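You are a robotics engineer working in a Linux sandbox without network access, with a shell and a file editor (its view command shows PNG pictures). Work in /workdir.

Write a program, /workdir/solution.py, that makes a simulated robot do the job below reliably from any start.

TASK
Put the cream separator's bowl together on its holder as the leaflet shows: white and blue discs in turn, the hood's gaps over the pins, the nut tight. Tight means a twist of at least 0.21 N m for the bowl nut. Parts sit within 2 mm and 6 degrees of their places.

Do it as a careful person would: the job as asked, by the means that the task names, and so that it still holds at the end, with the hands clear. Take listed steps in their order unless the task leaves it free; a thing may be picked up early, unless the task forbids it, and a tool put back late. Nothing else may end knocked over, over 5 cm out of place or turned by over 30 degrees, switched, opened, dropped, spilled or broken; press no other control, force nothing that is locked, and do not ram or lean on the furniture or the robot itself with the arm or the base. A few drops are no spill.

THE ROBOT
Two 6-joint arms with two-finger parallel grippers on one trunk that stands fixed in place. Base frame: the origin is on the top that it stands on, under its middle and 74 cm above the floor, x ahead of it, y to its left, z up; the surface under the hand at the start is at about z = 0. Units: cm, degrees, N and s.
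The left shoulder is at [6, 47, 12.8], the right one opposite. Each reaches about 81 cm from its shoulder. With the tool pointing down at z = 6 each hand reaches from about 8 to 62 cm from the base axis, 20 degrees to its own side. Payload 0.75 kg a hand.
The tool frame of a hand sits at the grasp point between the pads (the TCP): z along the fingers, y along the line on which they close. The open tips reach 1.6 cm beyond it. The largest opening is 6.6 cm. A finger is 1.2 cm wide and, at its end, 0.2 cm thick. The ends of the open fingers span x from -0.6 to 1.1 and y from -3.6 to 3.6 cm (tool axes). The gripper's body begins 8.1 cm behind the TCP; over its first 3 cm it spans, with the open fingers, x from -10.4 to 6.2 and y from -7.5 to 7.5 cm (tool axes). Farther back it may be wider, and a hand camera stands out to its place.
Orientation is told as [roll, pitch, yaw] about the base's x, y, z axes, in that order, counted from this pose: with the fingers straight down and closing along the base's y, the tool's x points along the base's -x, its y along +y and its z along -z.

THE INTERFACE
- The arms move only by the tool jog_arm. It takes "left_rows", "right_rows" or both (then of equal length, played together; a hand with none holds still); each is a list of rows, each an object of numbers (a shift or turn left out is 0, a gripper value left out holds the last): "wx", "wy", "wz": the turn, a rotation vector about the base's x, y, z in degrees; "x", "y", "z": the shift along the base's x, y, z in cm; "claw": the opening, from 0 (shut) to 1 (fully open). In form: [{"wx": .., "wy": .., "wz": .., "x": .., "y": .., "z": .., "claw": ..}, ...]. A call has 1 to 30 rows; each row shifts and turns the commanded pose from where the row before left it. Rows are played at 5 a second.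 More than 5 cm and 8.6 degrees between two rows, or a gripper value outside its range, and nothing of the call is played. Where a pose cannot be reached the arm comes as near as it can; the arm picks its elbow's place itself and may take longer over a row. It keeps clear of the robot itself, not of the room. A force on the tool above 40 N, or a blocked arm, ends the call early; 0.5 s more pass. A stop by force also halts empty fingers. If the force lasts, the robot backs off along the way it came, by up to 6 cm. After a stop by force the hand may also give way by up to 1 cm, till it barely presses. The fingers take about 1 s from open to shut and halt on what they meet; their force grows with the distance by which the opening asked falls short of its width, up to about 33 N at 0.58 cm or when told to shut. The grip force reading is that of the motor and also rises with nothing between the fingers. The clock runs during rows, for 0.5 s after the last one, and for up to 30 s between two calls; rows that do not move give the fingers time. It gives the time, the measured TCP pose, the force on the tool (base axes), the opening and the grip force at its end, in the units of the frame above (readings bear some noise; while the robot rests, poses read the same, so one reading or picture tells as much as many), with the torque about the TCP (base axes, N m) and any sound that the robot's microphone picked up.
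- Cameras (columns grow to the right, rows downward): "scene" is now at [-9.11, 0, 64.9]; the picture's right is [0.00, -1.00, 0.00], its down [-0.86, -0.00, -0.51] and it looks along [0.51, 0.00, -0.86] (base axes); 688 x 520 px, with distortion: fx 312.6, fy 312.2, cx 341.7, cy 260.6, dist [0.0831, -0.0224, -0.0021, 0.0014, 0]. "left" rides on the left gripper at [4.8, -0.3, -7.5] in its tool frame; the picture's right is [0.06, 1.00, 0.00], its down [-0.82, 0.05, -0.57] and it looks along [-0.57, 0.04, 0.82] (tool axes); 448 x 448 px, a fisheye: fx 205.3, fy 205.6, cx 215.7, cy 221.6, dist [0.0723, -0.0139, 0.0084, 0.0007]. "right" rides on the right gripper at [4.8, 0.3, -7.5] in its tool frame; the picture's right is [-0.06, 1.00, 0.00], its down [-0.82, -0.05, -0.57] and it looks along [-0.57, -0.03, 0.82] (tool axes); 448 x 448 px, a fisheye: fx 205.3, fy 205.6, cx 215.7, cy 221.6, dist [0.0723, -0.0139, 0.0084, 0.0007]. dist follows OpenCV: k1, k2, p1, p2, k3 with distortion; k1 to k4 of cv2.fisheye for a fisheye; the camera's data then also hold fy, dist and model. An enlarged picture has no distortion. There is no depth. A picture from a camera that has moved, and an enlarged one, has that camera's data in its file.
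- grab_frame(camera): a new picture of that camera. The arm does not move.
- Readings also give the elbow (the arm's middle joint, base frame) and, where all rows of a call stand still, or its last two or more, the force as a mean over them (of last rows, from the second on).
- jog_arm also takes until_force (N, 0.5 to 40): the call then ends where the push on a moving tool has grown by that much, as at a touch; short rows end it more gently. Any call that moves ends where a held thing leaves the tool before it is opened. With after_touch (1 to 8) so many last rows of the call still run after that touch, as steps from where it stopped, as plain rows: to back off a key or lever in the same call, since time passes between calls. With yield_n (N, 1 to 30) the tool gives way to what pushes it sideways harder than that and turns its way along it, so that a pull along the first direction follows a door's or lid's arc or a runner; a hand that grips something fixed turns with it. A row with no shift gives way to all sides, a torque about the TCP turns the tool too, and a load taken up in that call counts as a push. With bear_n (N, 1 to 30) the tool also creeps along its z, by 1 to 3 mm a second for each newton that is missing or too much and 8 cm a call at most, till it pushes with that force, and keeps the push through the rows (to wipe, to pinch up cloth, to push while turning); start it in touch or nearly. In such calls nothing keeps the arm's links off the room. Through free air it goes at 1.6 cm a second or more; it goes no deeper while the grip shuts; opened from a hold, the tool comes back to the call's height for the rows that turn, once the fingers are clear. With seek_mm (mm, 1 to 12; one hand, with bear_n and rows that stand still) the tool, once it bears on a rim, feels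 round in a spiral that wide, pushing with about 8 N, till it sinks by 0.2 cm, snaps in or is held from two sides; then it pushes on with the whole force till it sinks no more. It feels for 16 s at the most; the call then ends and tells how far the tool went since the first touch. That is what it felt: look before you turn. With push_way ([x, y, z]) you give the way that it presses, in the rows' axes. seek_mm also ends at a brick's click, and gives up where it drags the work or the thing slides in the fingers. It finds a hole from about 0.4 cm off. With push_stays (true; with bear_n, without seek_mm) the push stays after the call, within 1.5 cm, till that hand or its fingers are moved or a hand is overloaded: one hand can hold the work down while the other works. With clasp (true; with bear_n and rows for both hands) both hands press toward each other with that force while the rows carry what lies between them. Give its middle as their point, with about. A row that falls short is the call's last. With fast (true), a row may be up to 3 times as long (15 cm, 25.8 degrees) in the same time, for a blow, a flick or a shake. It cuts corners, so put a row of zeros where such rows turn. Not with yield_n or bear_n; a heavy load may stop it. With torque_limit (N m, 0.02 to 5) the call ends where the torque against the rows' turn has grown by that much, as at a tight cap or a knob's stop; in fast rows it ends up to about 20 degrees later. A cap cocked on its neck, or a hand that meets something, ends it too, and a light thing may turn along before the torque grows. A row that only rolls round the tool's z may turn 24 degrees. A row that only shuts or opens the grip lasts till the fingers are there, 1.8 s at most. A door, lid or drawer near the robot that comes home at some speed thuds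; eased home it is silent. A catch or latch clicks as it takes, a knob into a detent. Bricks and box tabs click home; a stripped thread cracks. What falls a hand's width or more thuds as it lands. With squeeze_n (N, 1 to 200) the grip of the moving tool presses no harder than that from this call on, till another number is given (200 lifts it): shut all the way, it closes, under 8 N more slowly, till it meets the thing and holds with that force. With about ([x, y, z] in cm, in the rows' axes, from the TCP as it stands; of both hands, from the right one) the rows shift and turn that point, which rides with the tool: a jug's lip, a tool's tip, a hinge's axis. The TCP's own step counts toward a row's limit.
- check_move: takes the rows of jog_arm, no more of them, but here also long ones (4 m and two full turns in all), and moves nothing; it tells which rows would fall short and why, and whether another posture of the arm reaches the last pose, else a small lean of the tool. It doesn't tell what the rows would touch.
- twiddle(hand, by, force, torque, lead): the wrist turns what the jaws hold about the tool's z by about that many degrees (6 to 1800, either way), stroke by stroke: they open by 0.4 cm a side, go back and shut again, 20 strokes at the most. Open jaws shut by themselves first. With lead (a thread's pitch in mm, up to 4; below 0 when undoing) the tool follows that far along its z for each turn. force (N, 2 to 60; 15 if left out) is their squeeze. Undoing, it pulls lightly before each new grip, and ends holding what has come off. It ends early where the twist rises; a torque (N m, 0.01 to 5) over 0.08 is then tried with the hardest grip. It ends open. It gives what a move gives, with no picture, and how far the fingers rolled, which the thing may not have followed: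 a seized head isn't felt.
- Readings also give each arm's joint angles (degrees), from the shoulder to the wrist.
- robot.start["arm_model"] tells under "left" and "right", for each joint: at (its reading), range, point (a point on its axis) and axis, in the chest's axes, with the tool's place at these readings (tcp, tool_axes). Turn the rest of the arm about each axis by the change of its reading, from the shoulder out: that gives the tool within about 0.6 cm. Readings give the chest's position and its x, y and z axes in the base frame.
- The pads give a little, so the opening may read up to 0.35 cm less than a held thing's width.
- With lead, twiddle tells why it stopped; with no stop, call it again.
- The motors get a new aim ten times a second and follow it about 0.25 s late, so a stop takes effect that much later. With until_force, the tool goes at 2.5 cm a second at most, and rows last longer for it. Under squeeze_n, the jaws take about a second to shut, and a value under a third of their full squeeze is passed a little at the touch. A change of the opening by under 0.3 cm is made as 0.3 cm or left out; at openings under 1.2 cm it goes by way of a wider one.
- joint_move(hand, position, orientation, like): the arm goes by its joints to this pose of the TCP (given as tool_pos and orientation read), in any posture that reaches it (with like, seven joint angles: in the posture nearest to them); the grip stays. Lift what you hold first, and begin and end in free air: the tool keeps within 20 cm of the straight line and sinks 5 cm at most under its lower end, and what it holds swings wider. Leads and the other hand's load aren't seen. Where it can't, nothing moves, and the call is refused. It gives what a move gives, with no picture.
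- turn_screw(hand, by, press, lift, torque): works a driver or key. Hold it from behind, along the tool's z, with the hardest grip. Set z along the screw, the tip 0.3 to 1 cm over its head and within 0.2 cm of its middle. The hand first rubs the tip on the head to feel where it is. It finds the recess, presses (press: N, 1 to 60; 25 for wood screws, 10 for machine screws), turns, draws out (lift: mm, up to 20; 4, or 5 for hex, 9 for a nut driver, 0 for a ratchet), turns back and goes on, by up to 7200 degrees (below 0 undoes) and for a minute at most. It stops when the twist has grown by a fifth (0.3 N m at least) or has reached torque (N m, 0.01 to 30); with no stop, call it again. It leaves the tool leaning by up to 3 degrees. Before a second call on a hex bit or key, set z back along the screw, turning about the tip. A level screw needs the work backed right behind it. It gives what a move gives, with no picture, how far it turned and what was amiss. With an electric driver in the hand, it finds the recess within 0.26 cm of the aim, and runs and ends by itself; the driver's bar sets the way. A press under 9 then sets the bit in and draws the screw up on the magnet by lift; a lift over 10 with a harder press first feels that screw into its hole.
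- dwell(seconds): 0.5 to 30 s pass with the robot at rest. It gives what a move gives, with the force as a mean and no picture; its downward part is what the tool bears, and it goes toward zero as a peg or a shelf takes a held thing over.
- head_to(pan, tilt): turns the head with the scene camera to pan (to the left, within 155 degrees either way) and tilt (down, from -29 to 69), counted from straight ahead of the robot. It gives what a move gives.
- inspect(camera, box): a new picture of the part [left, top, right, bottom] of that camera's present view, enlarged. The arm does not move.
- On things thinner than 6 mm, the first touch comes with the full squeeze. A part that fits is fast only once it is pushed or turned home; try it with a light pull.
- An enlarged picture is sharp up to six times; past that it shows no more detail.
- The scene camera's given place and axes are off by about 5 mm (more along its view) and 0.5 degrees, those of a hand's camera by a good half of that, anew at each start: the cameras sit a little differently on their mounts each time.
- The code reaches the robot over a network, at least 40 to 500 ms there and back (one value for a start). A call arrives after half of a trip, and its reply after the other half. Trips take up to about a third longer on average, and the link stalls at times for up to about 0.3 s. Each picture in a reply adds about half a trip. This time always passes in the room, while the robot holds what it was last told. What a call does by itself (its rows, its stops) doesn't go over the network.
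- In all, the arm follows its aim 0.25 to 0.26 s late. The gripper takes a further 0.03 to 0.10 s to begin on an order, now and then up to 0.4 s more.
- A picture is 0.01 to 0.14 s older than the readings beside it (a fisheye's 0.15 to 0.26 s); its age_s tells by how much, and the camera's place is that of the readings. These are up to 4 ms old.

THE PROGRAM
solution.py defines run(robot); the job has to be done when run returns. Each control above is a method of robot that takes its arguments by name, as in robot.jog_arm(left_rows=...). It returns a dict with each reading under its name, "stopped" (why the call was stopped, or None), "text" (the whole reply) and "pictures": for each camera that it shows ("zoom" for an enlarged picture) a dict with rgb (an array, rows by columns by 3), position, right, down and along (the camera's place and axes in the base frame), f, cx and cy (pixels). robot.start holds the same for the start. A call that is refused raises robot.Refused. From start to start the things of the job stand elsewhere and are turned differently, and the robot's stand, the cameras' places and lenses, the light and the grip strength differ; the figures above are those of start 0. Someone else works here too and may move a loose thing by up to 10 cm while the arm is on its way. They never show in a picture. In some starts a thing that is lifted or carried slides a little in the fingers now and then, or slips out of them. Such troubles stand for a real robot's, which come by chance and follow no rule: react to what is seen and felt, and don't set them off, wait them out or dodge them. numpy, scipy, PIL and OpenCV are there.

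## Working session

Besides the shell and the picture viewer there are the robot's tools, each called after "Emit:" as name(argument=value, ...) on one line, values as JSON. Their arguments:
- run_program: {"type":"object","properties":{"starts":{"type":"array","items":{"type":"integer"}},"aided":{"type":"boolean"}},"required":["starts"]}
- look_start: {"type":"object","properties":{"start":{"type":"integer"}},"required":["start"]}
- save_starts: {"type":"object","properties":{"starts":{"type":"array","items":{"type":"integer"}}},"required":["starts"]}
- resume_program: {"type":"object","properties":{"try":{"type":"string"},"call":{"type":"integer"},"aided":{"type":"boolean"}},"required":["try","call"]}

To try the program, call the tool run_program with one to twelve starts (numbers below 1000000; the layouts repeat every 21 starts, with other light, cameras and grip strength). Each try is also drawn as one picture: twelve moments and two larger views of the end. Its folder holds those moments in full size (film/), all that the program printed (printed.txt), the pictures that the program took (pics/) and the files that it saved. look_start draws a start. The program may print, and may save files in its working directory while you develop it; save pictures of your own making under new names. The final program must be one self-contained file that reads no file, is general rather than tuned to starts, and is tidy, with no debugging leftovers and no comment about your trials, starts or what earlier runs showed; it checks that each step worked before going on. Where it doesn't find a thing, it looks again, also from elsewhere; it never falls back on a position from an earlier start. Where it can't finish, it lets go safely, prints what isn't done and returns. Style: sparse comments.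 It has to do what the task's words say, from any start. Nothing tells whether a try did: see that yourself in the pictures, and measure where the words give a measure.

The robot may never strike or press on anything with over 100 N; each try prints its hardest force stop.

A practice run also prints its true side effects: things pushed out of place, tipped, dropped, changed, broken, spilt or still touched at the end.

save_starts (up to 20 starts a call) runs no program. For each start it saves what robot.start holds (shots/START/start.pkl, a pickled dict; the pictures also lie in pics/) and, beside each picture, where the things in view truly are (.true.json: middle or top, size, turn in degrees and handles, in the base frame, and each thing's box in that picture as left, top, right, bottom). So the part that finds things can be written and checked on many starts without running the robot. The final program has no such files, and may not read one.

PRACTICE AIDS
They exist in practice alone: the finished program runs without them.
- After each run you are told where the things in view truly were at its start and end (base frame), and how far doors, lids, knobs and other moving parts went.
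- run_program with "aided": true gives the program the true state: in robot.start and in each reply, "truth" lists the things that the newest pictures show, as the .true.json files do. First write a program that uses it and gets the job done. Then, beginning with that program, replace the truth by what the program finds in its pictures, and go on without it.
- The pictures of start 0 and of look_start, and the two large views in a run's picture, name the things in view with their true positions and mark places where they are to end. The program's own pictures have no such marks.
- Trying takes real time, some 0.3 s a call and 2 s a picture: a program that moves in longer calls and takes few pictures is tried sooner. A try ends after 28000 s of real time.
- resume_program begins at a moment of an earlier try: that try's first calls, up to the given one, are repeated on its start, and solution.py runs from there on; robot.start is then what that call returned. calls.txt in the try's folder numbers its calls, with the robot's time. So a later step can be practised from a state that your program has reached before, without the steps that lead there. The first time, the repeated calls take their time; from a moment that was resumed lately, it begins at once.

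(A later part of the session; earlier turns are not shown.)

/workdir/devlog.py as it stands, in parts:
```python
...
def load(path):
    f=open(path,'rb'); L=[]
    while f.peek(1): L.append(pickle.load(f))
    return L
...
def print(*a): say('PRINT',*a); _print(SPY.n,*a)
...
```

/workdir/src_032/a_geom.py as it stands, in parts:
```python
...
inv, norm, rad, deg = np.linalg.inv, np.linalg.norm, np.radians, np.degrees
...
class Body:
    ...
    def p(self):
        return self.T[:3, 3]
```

View /workdir/runs/035_start640/film.png

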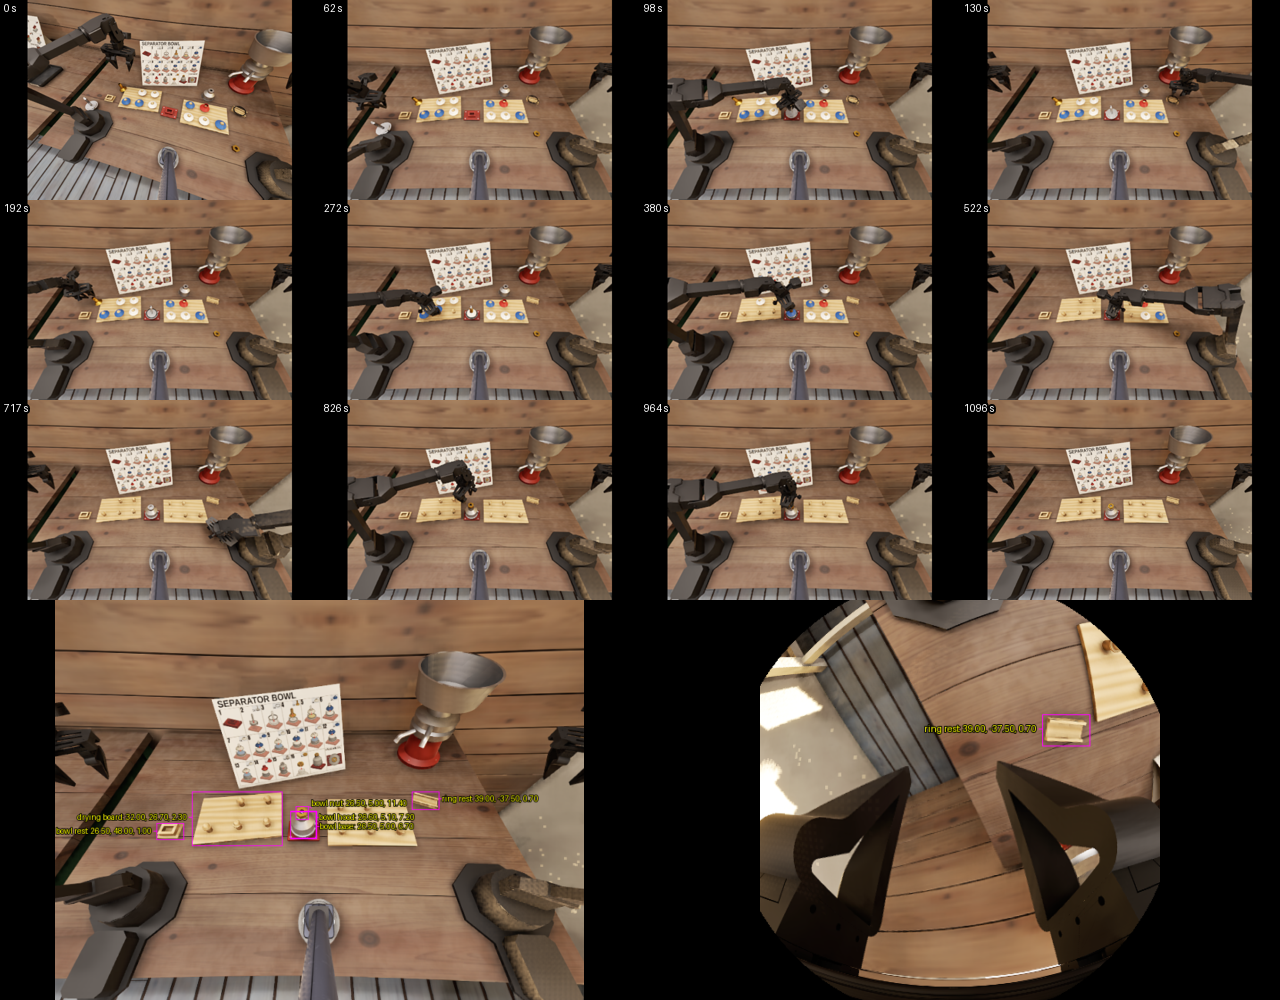

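```bash
cd /workdir && sed -n 1560,1925p solution.py
```

```text
                break
            best = costs.argmin()
            if choices[best][0] is not self.arm:
                self.park(self.arm)
            if self.within_reach(choices[best][0], poses[best]):
                return choices[best]
            costs += [1.5 * alike(choice, choices[best]) for choice in choices]
            costs[best] = np.inf
        room.forget(part, part.p)
        raise Trouble(f"the {kind.name} lies out of reach")

    def within_reach(self, arm, way):
        inward = unit((arm.shoulder - way[-1][:3, 3]) * (1, 1, 0))
        try:
            return arm.reaches([*self.room.route(arm, way[0]), *way, nudged(way[-1], np.r_[0, 0, 0, 0.5 * inward])])
        except Trouble:
            return False

    def pick(self, part):
        kind, in_bowl = part.kind, self.room.off_axis(part.p) < 5
        for look in range(6):
            arm, yaw, lean = self.choose_grip(part, 0.3 * look ** 2)
            part.tried.append((arm, yaw, lean))
            grip = self.grip_for(part)
            ready = self.over(part, grip.pose(part.T, yaw, lean))
            if look and arm.distance(ready) < 2:
                break
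            self.travel(arm, ready, grip.opening)
            self.sight(arm, part, 2.5)
            part.tried.pop()
        else:
            raise Trouble(f"the hand does not come to rest over the {kind.name}")
        arm.settle(self.over(part, grip.pose(part.T, yaw, lean), 0.5), 0.12)
        arm.move(grip.pose(part.T, yaw, lean))
        self.sight(arm, part, 0.8)
        G = grip.pose(part.T, yaw, lean)
        if arm.distance(G) < 1.6:
            arm.settle(G, 0.1, 3)
        if arm.distance(G) > 0.6:
            raise Trouble(f"the fingers do not come round the {kind.name}")
        arm.claw(grip.shut, grip.force)
        if abs(arm.opening - grip.width) > 0.45:
            if in_bowl:
                self.room.parts.remove(part)
                self.released = part
            raise Trouble(f"the fingers missed the {kind.name}")
        self.room.parts.remove(part)
        arm.held = Body(kind.shape, inv(arm.T) @ part.T, np.r_[rad([3, 5, 3]), 0.25, 0.2, 0.25], kind, True)
        arm.held.grip, self.taken = grip, part
        outward = (part.p - arm.shoulder) * (1, 1, 0)
        under_foot = kind.radius + FOOT_RADIUS + 1 - norm(outward)
        if under_foot > 0 and not self.room.on_peg(part):
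            arm.move(nudged(arm.T, np.r_[0, 0, 0, (under_foot + 0.5) * unit(outward) + 0.2 * UP]), 0.5, free=False)
        arm.move(self.over(part, arm.T) if in_bowl else raised(arm.T, 4))
        self.check_hold(arm, arm.picture(), [], 20)

    # Putting it on.

    def aim(self, arm, z, offer):
        held, holder = arm.held, self.room.holder
        T = self.goal(held.kind, held.T, z, yaw_of(arm.T[:3, :3] @ DOWN))
        if arm.strain(T) > 500:
            raise Trouble(f"the {held.kind.name} has slid too far in the fingers")
        pivot = raised(holder.T, z + held.grip.height)
        return pivot @ frame(rot(rad(offer))) @ inv(pivot) @ T

    def align(self, arm, z, within, offer=(0, 0, 0)):
        for look in range(5):
            self.watch(arm, turn=12 if look == 0 else 0)
            T = self.aim(arm, z, offer)
            if norm(gap(T, arm.T) * (4, 4, 4, 1, 1, 0.3)) < 1.3 * within:
                return
            arm.settle(T, within, height=0.3)
        if arm.distance(T) > 0.4:
            raise Trouble(f"the {arm.held.kind.name} does not come over the bowl's middle")

    def lower(self, arm, z, offer=(0, 0, 0)):
        """Lowers the held part toward a height; gives the height that its foot is then seen at."""
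        T = self.aim(arm, z, offer)
        arm.move(T, np.clip(arm.distance(T) / 5, 0.4, 1.5), free=False)
        self.watch(arm)
        return (arm.T @ arm.held.T)[2, 3]

    def put_on(self, arm):
        room, kind, grip = self.room, arm.held.kind, arm.held.grip
        seat, last = SEATS[len(room.stack)], grip.stops[-1]
        above = self.goal(kind, arm.held.T, grip.stops[0] + 1, arm.bearing(room.holder.p))
        if arm.strain(above) > 500 or not handy(arm.held.T) or self.taken.T[2, 2] <= STEEP:
            self.set_down(arm)
            raise Trouble(f"the {kind.name} needs another grip")
        self.travel(arm, above)
        for stop in grip.stops[:-1]:
            self.align(arm, stop, 0.2 if kind.shape in (RING, DISC) else 0.1)
            if self.lower(arm, last) > last + 0.8:
                raise Trouble(f"the {kind.name} sticks on the way down")
        heights = [z for z in (grip.threaded, seat + grip.end) if z >= seat + grip.end]
        for offer, slack in zip(grip.tries, grip.slack + np.linspace(0, 0.28, len(grip.tries))):
            self.align(arm, last, 0.07, offer)
            if all(self.lower(arm, z, offer) < max(z, seat) + slack for z in heights):
                return self.let_go(arm)
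            arm.move(self.aim(arm, last, offer), free=False)
        raise Trouble(f"the {kind.name} does not go down to its seat")

    def let_go(self, arm):
        held = arm.held
        self.released = Body(held.shape, arm.T @ held.T, kind=held.kind)
        self.open_up(arm, held.shape is DISC and held.support < 0.55)

    def open_up(self, arm, sideways=False):
        """Opens the hand and lifts it; sideways first where a disc may hang between the fingers."""
        arm.held = None
        arm.relax()
        arm.claw(arm.wide)
        if sideways:
            arm.move(raised(arm.T, 0.8), free=False)
            arm.move(nudged(arm.T, np.r_[0, 0, 0, 2.2 * unit(arm.T[:3, 0] * (1, 1, 0))]), free=False)
        self.rise(arm)

    def free_spot(self, arm):
        """The tool's pose that has the held part just over a free spot, upright if it can be, or else on its head."""
        room, balls, (lean, tilt) = self.room, arm.balls(), righting(arm.held.T)
        lean = lean if abs(tilt) < RIGHTING_TILT else wrap(lean + tilt + 180, 360)
        height = 0.4 - (balls[:, :3] @ heading(0, lean)[2] - balls[:, 3]).min()
        spots = grid(np.arange(8, 50, 3), span(42, 3), rad(np.arange(0, 360, 30)))
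        poses = [frame(heading(yaw, lean), (x, y, height)) for x, y, yaw in spots]
        poses = [G for G in poses
                 if 24 < norm(G[:3, 3] - arm.shoulder) < 52 and arm.stretch(G) > 24 and arm.strain(G) < 20]
        free = clearance(room.blocks()[1:] + room.ring_rest, poses, balls).min(1)
        costs = [arm.strain(G) + 0.05 * room.off_axis(G[:3, 3]) for G in poses] + np.maximum(5 - free, 0) ** 2
        for best in np.argsort(costs)[:40]:
            if free[best] > 0.5 and self.within_reach(arm, [raised(poses[best], 4), poses[best]]):
                return poses[best], abs(tilt) < RIGHTING_TILT
        raise Trouble(f"there is no room to set the {arm.held.kind.name} down")

    def set_down(self, arm):
        """Sets the held part down on a free spot, from where it can be taken with a better grip."""
        part, (G, stands) = self.taken, self.free_spot(arm)
        self.travel(arm, raised(G, 4))
        arm.settle(raised(G, 3), 0.1)
        arm.move(G, 0.8, free=False)
        T = G @ arm.held.T
        p = apply(T, part.kind.middle) * (1, 1, 0)
        part.T = upright(p, yaw_of(T)) if stands else frame(DOWN, p + UP * part.kind.height)
        self.room.fallen.add(part.kind)
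        self.room.parts.append(part)
        self.open_up(arm)

    @staticmethod
    def see_ring(arm, view, ring, others):
        """Finds a ring that lies round the spindle, and places it as if the base stood right in the holder's middle."""
        holder, base, cover = others
        view, base.sigma = arm.enlarged(view, apply(ring.T, ring.kind.bulk)), spread(0, 1, 0.15, 0)
        fit(view, [holder, base], spread(0.2, 0.2, 0.12, 0.2), [cover], (10, 8, 6, 4, 3, 2))
        shift_ring(view, ring, others, shifts(2.4, 0.1))
        shift_ring(view, ring, others, shifts(0.12, 0.02))
        ring.support = likeness(view, ring, others)
        ring.T[:2, 3] += (holder.p - base.p)[:2]

    def ease_ring(self, ring):
        """Spreads the fingers inside a ring that rides on the base's step, and so pushes it off into its seat."""
        middle, grip = self.room.holder.p, GRIPS["ring"]
        arm, way = self.nearest(middle), unit((middle - ring.p) * (1, 1, 0))
        R = heading(arm.bearing(middle) + wrap(np.arctan2(way[0], -way[1]) - arm.bearing(middle), np.pi))
        G = frame(R, middle + UP * STEP_TOP - R @ (0.25, 0, TIP))
        self.travel(arm, raised(G, 10), 3)
        arm.settle(raised(G, 9.5), 0.2)
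        arm.move(raised(G, 1.5))
        self.watch(arm, ring)
        arm.settle(raised(G, 1.2), 0.1, height=0.3)
        arm.claw(2.2)
        arm.move(raised(G, -0.15), 0.4, free=False)
        G[2, 3] = arm.T[2, 3] + 0.06
        arm.move(G, free=False)
        arm.claw(grip.width)
        arm.move(frame(R, G[:3, 3] + 0.25 * way), free=False)
        arm.claw(grip.opening)
        self.rise(arm)

    def ease_disc(self, arm, seat, aside):
        """Pushes a disc that hangs on the cone's neck down with the tips of the half open fingers."""
        R = arm.T[:3, :3]
        G = frame(R, seat + 2 * UP - R @ (0.25 + aside, 0, TIP))
        arm.claw(3.2)
        arm.settle(raised(G, SPINDLE_TOP - seat[2] - 1.2), 0.1, height=0.3)
        arm.feel(G)
        self.open_up(arm)

    def seated(self, arm, view, part, others, eased):
        """Fits a part that ought to be in its seat; tells whether it is."""
        if part.shape is RING:
            self.see_ring(arm, view, part, others)
            return part.support > 0.3 and self.room.off_axis(part.p) < 0.14 + 0.017 * eased
        height = part.p[2]
        fit(view, [part], None, others, (3, 2, 2, 1.5))
        shown = likeness(view, part, others) > (0.69 - 0.07 * eased if part.shape is DISC else 0.48)
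        if shown and part.kind.period:
            self.look_closer(arm, view, part, others, 30 if part.shape is NUT else 10)
            shown = part.support > 0.5
        part.support = likeness(view, part, others)
        return shown and part.p[2] < height + 0.5 and self.room.off_axis(part.p) < 0.4 and tilt_of(part.T) < 5

    def check_seat(self, arm, eased=0, turns=(70, -70)):
        """Takes the part that left the fingers into the bowl if it is seen in its seat, or else looks where it lies."""
        room, kind, yaw = self.room, self.released.kind, yaw_of(self.released.T)
        seat = np.r_[room.holder.p[:2], SEATS[len(room.stack)]]
        if room.off_axis(self.released.p) < 5:
            part = Body(kind.shape, upright(seat, yaw), spread(1.5, 3, 0.15, 0.15), kind)
            view, others = self.watch(arm, part)
            others.remove(part)
            if self.seated(arm, view, part, others, eased):
                part.T, part.sigma = upright(seat, yaw_of(part.T)), spread(0.2, 0.5, 0.03, 0.02)
                room.stack.append(part)
                self.released = None
                return
            if kind.shape is RING and part.support > 0.2 and eased < 6:
                self.ease_ring(part)
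                return self.check_seat(self.arm, eased + 1, turns)
            if "disc" in kind.name and eased < 3:
                self.ease_disc(arm, seat, (0, 1.1, -1.1)[eased])
                return self.check_seat(arm, eased + 1, turns)
            if turns:
                arm = self.nearest(seat)
                self.travel(arm, frame(heading(arm.bearing(seat) + rad(turns[0])), (*seat[:2], 16)), FULL_OPENING)
                return self.check_seat(arm, eased, turns[1:])
            for height in np.arange(seat[2] + 0.6, SPINDLE_TOP + 0.5, 1.2):
                body = Body(kind.shape, upright(np.r_[seat[:2], height], yaw), spread(4, 3, 0.4, 0.5), kind)
                self.follow_part(view, body, others, 0.8)
                refine(view, body, others, 10)
                body.support = likeness(view, body, others)
                part = max(part, body, key=lambda b: b.support)
            if part.support > 0.45:
                part.sure, part.tried = True, []
                room.parts.append(part)
        self.released = None
        if room.missing(kind):
            room.fallen.add(kind)
            self.park(arm)
            room.survey()
        raise Trouble(f"the {kind.name} is not in its seat")

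    def recover(self):
        """Gets the hand clear after a step that went wrong."""
        arm = self.arm
        if not arm.held:
            return self.open_up(arm)
        arm.relax()
        try:
            self.check_hold(arm, arm.picture(), [])
        except Trouble:
            return self.let_go(arm)
        self.rise(arm)

    def attempt(self, step, *arguments):
        for failures in range(18):
            try:
                if failures:
                    self.recover()
                if failures % 5 == 4 and self.arm.held:
                    self.set_down(self.arm)
                return step(*arguments)
            except (Trouble, self.room.robot.Refused) as trouble:
                print(f"Setback: {trouble}")
                last = trouble
        raise last

    def add(self, kind):
        if not self.released:
            if not self.arm.held:
                self.pick(self.locate(kind))
            self.put_on(self.arm)
        self.check_seat(self.arm)

    # The nut.

    def see_nut(self, arm, nut, turn):
        nut.sigma = spread(0.5, 4, 0.2, 0.2)
        view, others = self.watch(arm, nut)
        if self.follow_part(view, nut, others, 0.4) < 0.35:
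            raise Trouble("the nut does not show on the spindle")
        if turn:
            self.look_closer(arm, view, nut, others, turn)

    def take_nut(self, arm, nut, force):
        """Brings the open fingers square to the nut's flats, and shuts them."""
        grip = GRIPS["nut"]
        for look in range(4):
            self.see_nut(arm, nut, 30 if look == 0 else 0)
            yaw = yaw_of(arm.T[:3, :3] @ DOWN)
            G = grip.pose(upright(nut.p), yaw + wrap(yaw_of(nut.T) + np.pi / 2 - yaw, np.pi / 3), 0)
            if arm.distance(G) < 0.13:
                break
            if arm.T[2, 3] > G[2, 3] + 1.5:
                arm.settle(raised(G, 1.4), 0.15)
            arm.settle(G, 0.07, 3)
        arm.relax()
        arm.claw(0, force)
        if abs(arm.opening - grip.width) > 0.3:
            raise Trouble("the fingers missed the nut's flats")

    def tighten(self, nut):
        """Runs the nut down stroke by stroke, and pulls it tight with a margin over the wrist's friction."""
        grip, frictions, snug = GRIPS["nut"], [0.1], False
        arm = self.nearest(nut.p)
        yaw = arm.bearing(nut.p) + rad(120)
        yaw += wrap(yaw_of(nut.T) + np.pi / 2 - yaw, np.pi / 3)
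        self.travel(arm, self.over(nut, grip.pose(nut.T, yaw, 0)), FULL_OPENING)
        for _ in range(16):
            self.take_nut(arm, nut, 200 if snug else 15)
            start, tight = deg(arm.twist(arm.T)), False
            if snug:
                twists = []
                while len(twists) < 20 and not tight and arm.opening < grip.width + 0.2:
                    arm.roll(3, 1)
                    twists.append(arm.reply[arm.side + "_wrist_torque"][2] - np.median(frictions))
                    tight = twists[-1] > 0.45 or sum(twist > 0.3 for twist in twists) > 3
                snug = arm.opening > grip.width + 0.2
            else:
                snug = not arm.roll(start + 160, torque_limit=0.1)
                frictions += [] if snug else [abs(arm.reply[arm.side + "_wrist_torque"][2])]
            end = deg(arm.twist(arm.T))
            arm.relax()
            arm.claw(FULL_OPENING)
            nut.T = upright((*self.room.holder.p[:2], max(NUT_HOME, nut.p[2] - 0.15 * (start - end) / 360)),
                            yaw_of(nut.T) - rad(start - end))
            if tight:
                break
            arm.roll(-60 * np.floor(((30 if snug else 150) - end) / 60))
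        else:
            raise Trouble("the nut does not come tight")
        self.rise(arm)
        if nut.p[2] > NUT_HOME + 0.3:
            raise Trouble("the nut is tight but not down on the hood")

    def assemble(self):
        for arm in self.arms[::-1]:
            self.attempt(self.withdraw, arm)
        self.attempt(self.survey)
        for arm in self.arms[::-1]:
            self.attempt(self.calibrate, arm)
        for name in ORDER:
            self.attempt(self.add, KINDS[name])
        self.attempt(self.tighten, self.room.stack.pop())

    def stand_back(self):
        """Leaves nothing in the fingers and the hands clear."""
        arm = self.arm
        if arm.held:
            try:
                self.set_down(arm)
            except Trouble:
                low = apply(arm.T @ arm.held.T, arm.held.kind.bulk)[:, 2].min()
                arm.feel(raised(arm.T, -low))
                self.open_up(arm)
        self.park(arm)


def run(robot):
    job = Job(robot)
    try:
        job.assemble()
    except Exception as trouble:
        print(f"Not done: {', '.join(ORDER[len(job.room.stack):])} ({trouble})")
    try:
        job.attempt(job.stand_back)
    except Exception as trouble:
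        print(f"The hands are not clear: {trouble}")
```

```bash
cd /workdir && tail -25 runs/035_start640/calls.txt | cut -c1-300; ls runs/035_start640/pics | wc -l; ls runs/035_start640/pics | head -8; ls runs/035_start640/pics | tail -8; cat t74.py; echo ------; cat t80.py
```

```text
660 1060.0 s jog_arm
661 1061.5 s jog_arm
662 1062.7 s jog_arm
663 1062.9 s grab_frame
664 1064.5 s jog_arm
665 1065.8 s jog_arm
666 1067.0 s jog_arm
667 1067.2 s grab_frame
668 1068.9 s jog_arm
669 1070.2 s jog_arm
670 1071.4 s jog_arm
671 1071.6 s grab_frame
672 1073.3 s jog_arm
673 1074.5 s jog_arm
674 1075.4 s jog_arm
675 1077.0 s jog_arm
676 1078.5 s jog_arm
677 1080.0 s jog_arm
678 1081.5 s jog_arm
679 1082.9 s jog_arm
680 1083.8 s jog_arm
681 1086.1 s jog_arm
682 1087.5 s jog_arm
683 1094.4 s jog_arm
684 1096.2 s jog_arm
458
000_left.json
000_left.png
000_right.json
000_right.png
000_scene.json
000_scene.png
002_right.json
002_right.png
710_zoom.json
710_zoom.png
714_left.json
714_left.png
718_left.json
718_left.png
723_left.json
723_left.png
from off import *
d='runs/'+sys.argv[1]; a,b=map(int,sys.argv[2:4]); out=[]
for n in names(d):
    if a<=int(n.split('_')[0])<=b and 'zoom' not in n:
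        j=json.load(open(f'{d}/pics/{n}.json')); out.append(n+('' if 'scene' in n else str(np.round(j['position']).astype(int))))
print(' '.join(out))
------
from off import *
S=Shots(sys.argv[1]); j=Job(S); j.room.survey(0); r=j.room
print(r.holder.p,r.machine and r.machine.p,r.leaflet and r.leaflet.p,[b.p for b in r.boards])
for b in r.parts: print(b.kind.name,b.p.round(1),round(b.support,2),b.sure, round(tilt_of(b.T)))
print(S.all[:24])
```

```bash
cd /workdir && cat > sheet.py <<'EOF'
import sys,json,glob,os
import numpy as np, cv2
from PIL import Image, ImageDraw
H={633:(26.5,5),639:(21.5,-10),640:(26.5,5),645:(26.5,5),650:(26.5,5),647:(26.5,0),646:(21.5,-10)}
def proj(j,p):
    d=np.array(p)-j['position']; x,y,z=d@j['right'],d@j['down'],d@j['along']
    if z<=0: return None
    if j.get('model','').startswith('fish'):
        r=np.hypot(x,y); th=np.arctan2(r,z); k=j['dist']; td=th*(1+k[0]*th**2+k[1]*th**4+k[2]*th**6+k[3]*th**8)
        return j['cx']+j['f']*td*x/r, j['cy']+j.get('fy',j['f'])*td*y/r, np.linalg.norm(d)
    return j['cx']+j['f']*x/z, j['cy']+j['f']*y/z, np.linalg.norm(d)
rows=[]
for s,h in H.items():
    d=f'runs/035_start{s}/pics'; seq=[]
    for f in sorted(glob.glob(d+'/*.json'),key=lambda f:int(os.path.basename(f).split('_')[0])):
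        if 'scene' in f or 'zoom' in f: continue
        j=json.load(open(f)); q=proj(j,(*h,5.5))
        near=q is not None and q[2]<26 and np.hypot(j['position'][0]-h[0],j['position'][1]-h[1])<9
        seq.append((f,q,near))
    picks=[a for a,b in zip(seq,seq[1:]+[(0,0,False)]) if a[2] and not b[2]]
    print(s,len(picks),[os.path.basename(p[0])[:3] for p in picks])
    row=Image.new('RGB',(18*104,104))
    for i,(f,q,_) in enumerate(picks[-18:]):
        im=Image.open(f[:-5]+'.png').convert('RGB'); r=205*5.5/q[2]
        c=im.crop((int(q[0]-r),int(q[1]-r),int(q[0]+r),int(q[1]+r))).resize((104,104),Image.LANCZOS)
        ImageDraw.Draw(c).text((2,2),f"{s}/{os.path.basename(f)[:3]}",fill=(255,255,0)); row.paste(c,(i*104,0))
    rows.append(np.array(row))
Image.fromarray(np.vstack(rows)).save('sheet035.png')
EOF
cat runs/035_start640/pics/002_right.json; python sheet.py
```

```text
{"position": [24.1, -53.31, 31.69], "right": [0.4011, 0.916, 0.0028], "down": [0.7448, -0.3279, 0.5813], "along": [0.5334, -0.231, -0.8137], "f": 205.3, "cx": 215.7, "cy": 221.6, "fy": 205.6, "dist": [0.0723, -0.0139, 0.0084, 0.0007], "model": "fisheye", "age_s": 0.211}633 17 ['000', '030', '074', '151', '183', '213', '244', '277', '319', '350', '383', '415', '447', '478', '505', '548', '724']
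639 16 ['000', '029', '083', '122', '159', '193', '224', '254', '293', '319', '354', '386', '416', '440', '503', '708']
640 16 ['027', '078', '117', '146', '179', '209', '242', '272', '305', '343', '379', '408', '439', '466', '508', '723']
645 17 ['000', '029', '072', '116', '149', '185', '217', '251', '301', '336', '381', '411', '442', '544', '572', '610', '772']
650 17 ['000', '029', '078', '130', '169', '200', '229', '260', '293', '327', '364', '398', '442', '486', '510', '550', '751']
647 18 ['000', '029', '068', '106', '137', '171', '206', '233', '266', '298', '331', '361', '389', '431', '454', '476', '493', '661']
646 17 ['000', '029', '080', '127', '159', '200', '234', '268', '319', '360', '395', '428', '472', '505', '544', '582', '752']
```

View /workdir/sheet035.png

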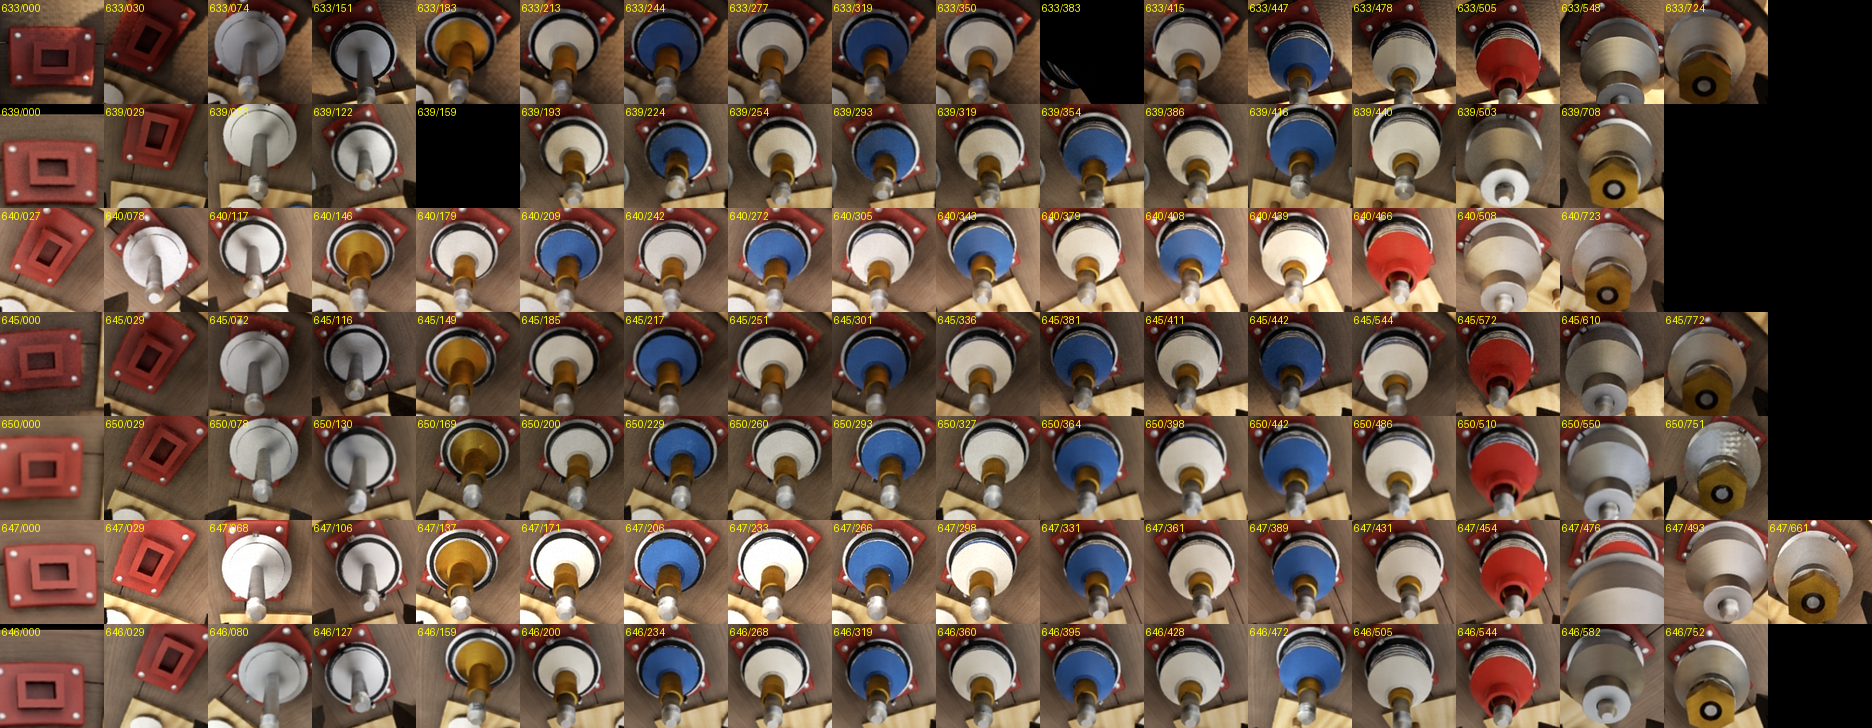

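```bash
cd /workdir && cat > sheet2.py <<'EOF'
import sys,json,glob,os
import numpy as np
from PIL import Image, ImageDraw
def strip(s,a,b,n=9,size=200,scene=False):
    fs=[f for f in sorted(glob.glob(f'runs/035_start{s}/pics/*.png')) if 'zoom' not in f and (scene or 'scene' not in f) and a<=int(os.path.basename(f)[:3])<=b]
    if len(fs)>n: fs=[fs[int(round(i))] for i in np.linspace(0,len(fs)-1,n)]
    row=Image.new('RGB',(n*size,size))
    for i,f in enumerate(fs):
        c=Image.open(f).convert('RGB').resize((size,size),Image.LANCZOS)
        j=json.load(open(f[:-4]+'.json'))
        ImageDraw.Draw(c).text((2,2),f"{s}/{os.path.basename(f)[:-4]} {np.round(j['position']).astype(int)}",fill=(255,255,0)); row.paste(c,(i*size,0))
    return np.array(row)
Image.fromarray(np.vstack([strip(633,368,384),strip(639,142,160),strip(639,455,485),strip(640,510,545),strip(640,546,590),strip(650,552,580),strip(650,581,625),strip(645,445,530)])).save('sheet035b.png')
EOF
python sheet2.py
```

```text
(no output)
```

View /workdir/sheet035b.png

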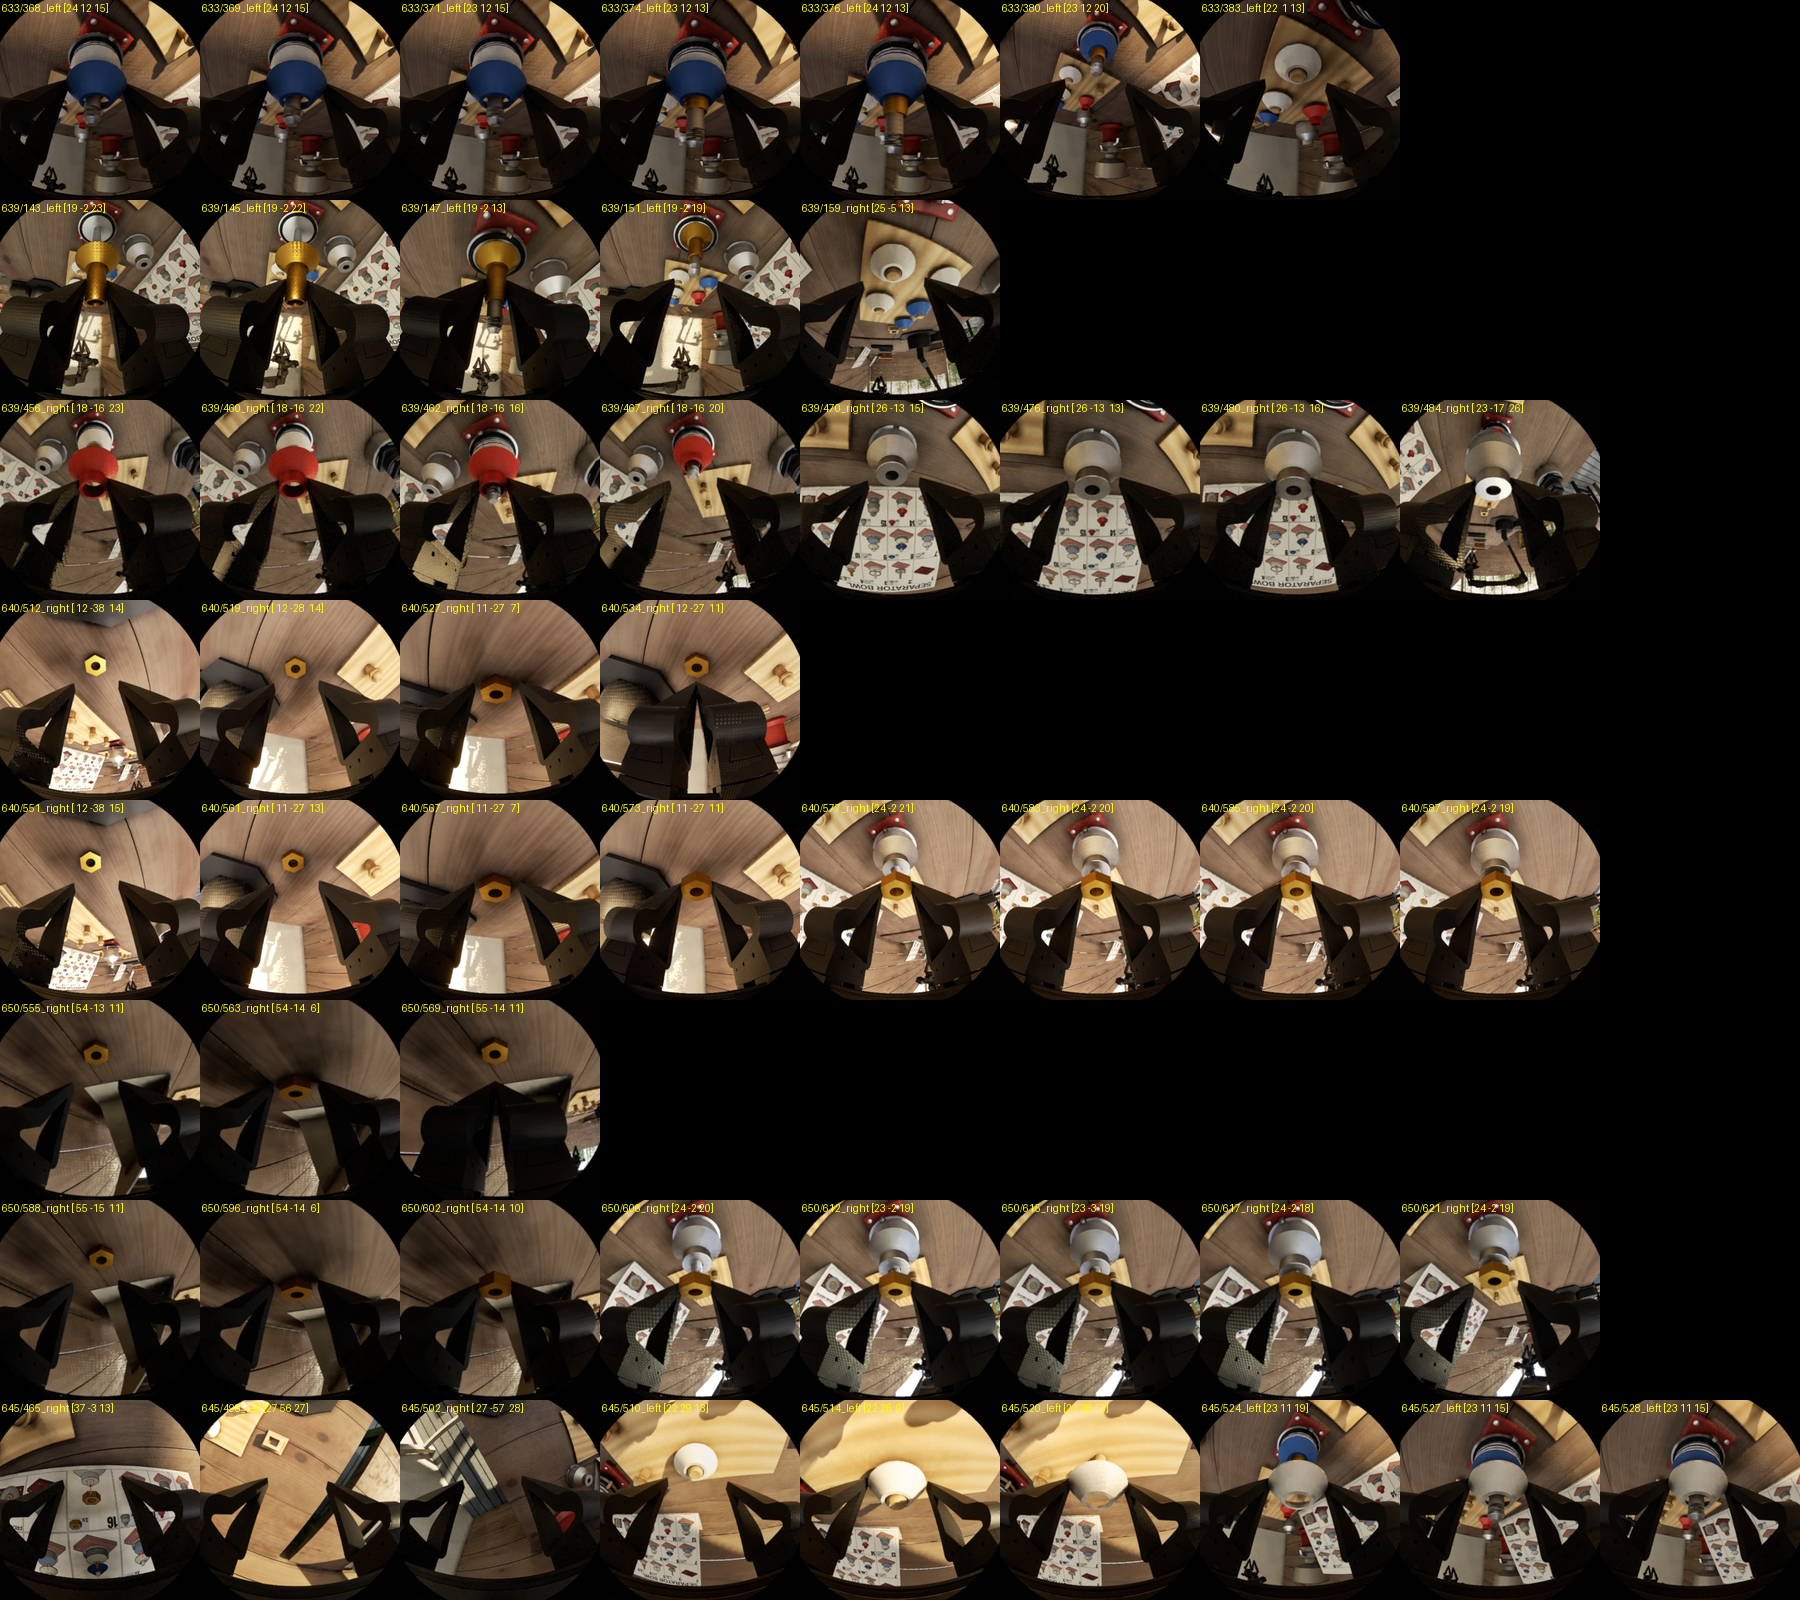

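```bash
cd /workdir && cmp solution.py runs/035_start630/solution.py && echo same && cp solution.py final_035.py; grep -n -E "^(import|from) |open\(|truth|pickle|REPLAY|imwrite|\.save\(|print\(" solution.py; grep -n "#" solution.py | cut -c1-150
```

```text
same
2:import itertools
4:import cv2
5:import numpy as np
6:from scipy.spatial import ConvexHull
7:from scipy.spatial.transform import Rotation
1821:                print(f"Setback: {trouble}")
1921:        print(f"Not done: {', '.join(ORDER[len(job.room.stack):])} ({trouble})")
1925:        print(f"The hands are not clear: {trouble}")
13:# ---------------------------------------------------------------- geometry
75:# ------------------------------------------------------------------ shapes
222:# The parts, each with its origin in the middle of its foot (cm).
330:# ------------------------------------------------------------------ seeing
639:    # Glare on a blue disc is white, too.
733:# -------------------------------------------------------------------- arms
741:# How far each joint trails its command, in degrees: always, and per cm of the hand's lever.
891:    # Ways are lists of true poses, one for each row.
1005:    # The hand's camera.
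1028:# -------------------------------------------------------------------- room
1032:# Where each part rests at first (height, tilts to try) and the likeness that leaves no doubt about it.
1036:# The tilts that a fallen part may have.
1254:# --------------------------------------------------------------------- job
1257:# How far the tool can lean to set a part down, and the tilt from which that part still comes to rest upright.
1313:# The height of each part's foot in the bowl; the nut's before it is turned.
1325:    # Getting about.
1364:    # Looking.
1505:    # Taking a part.
1616:    # Putting it on.
1832:    # The nut.
```

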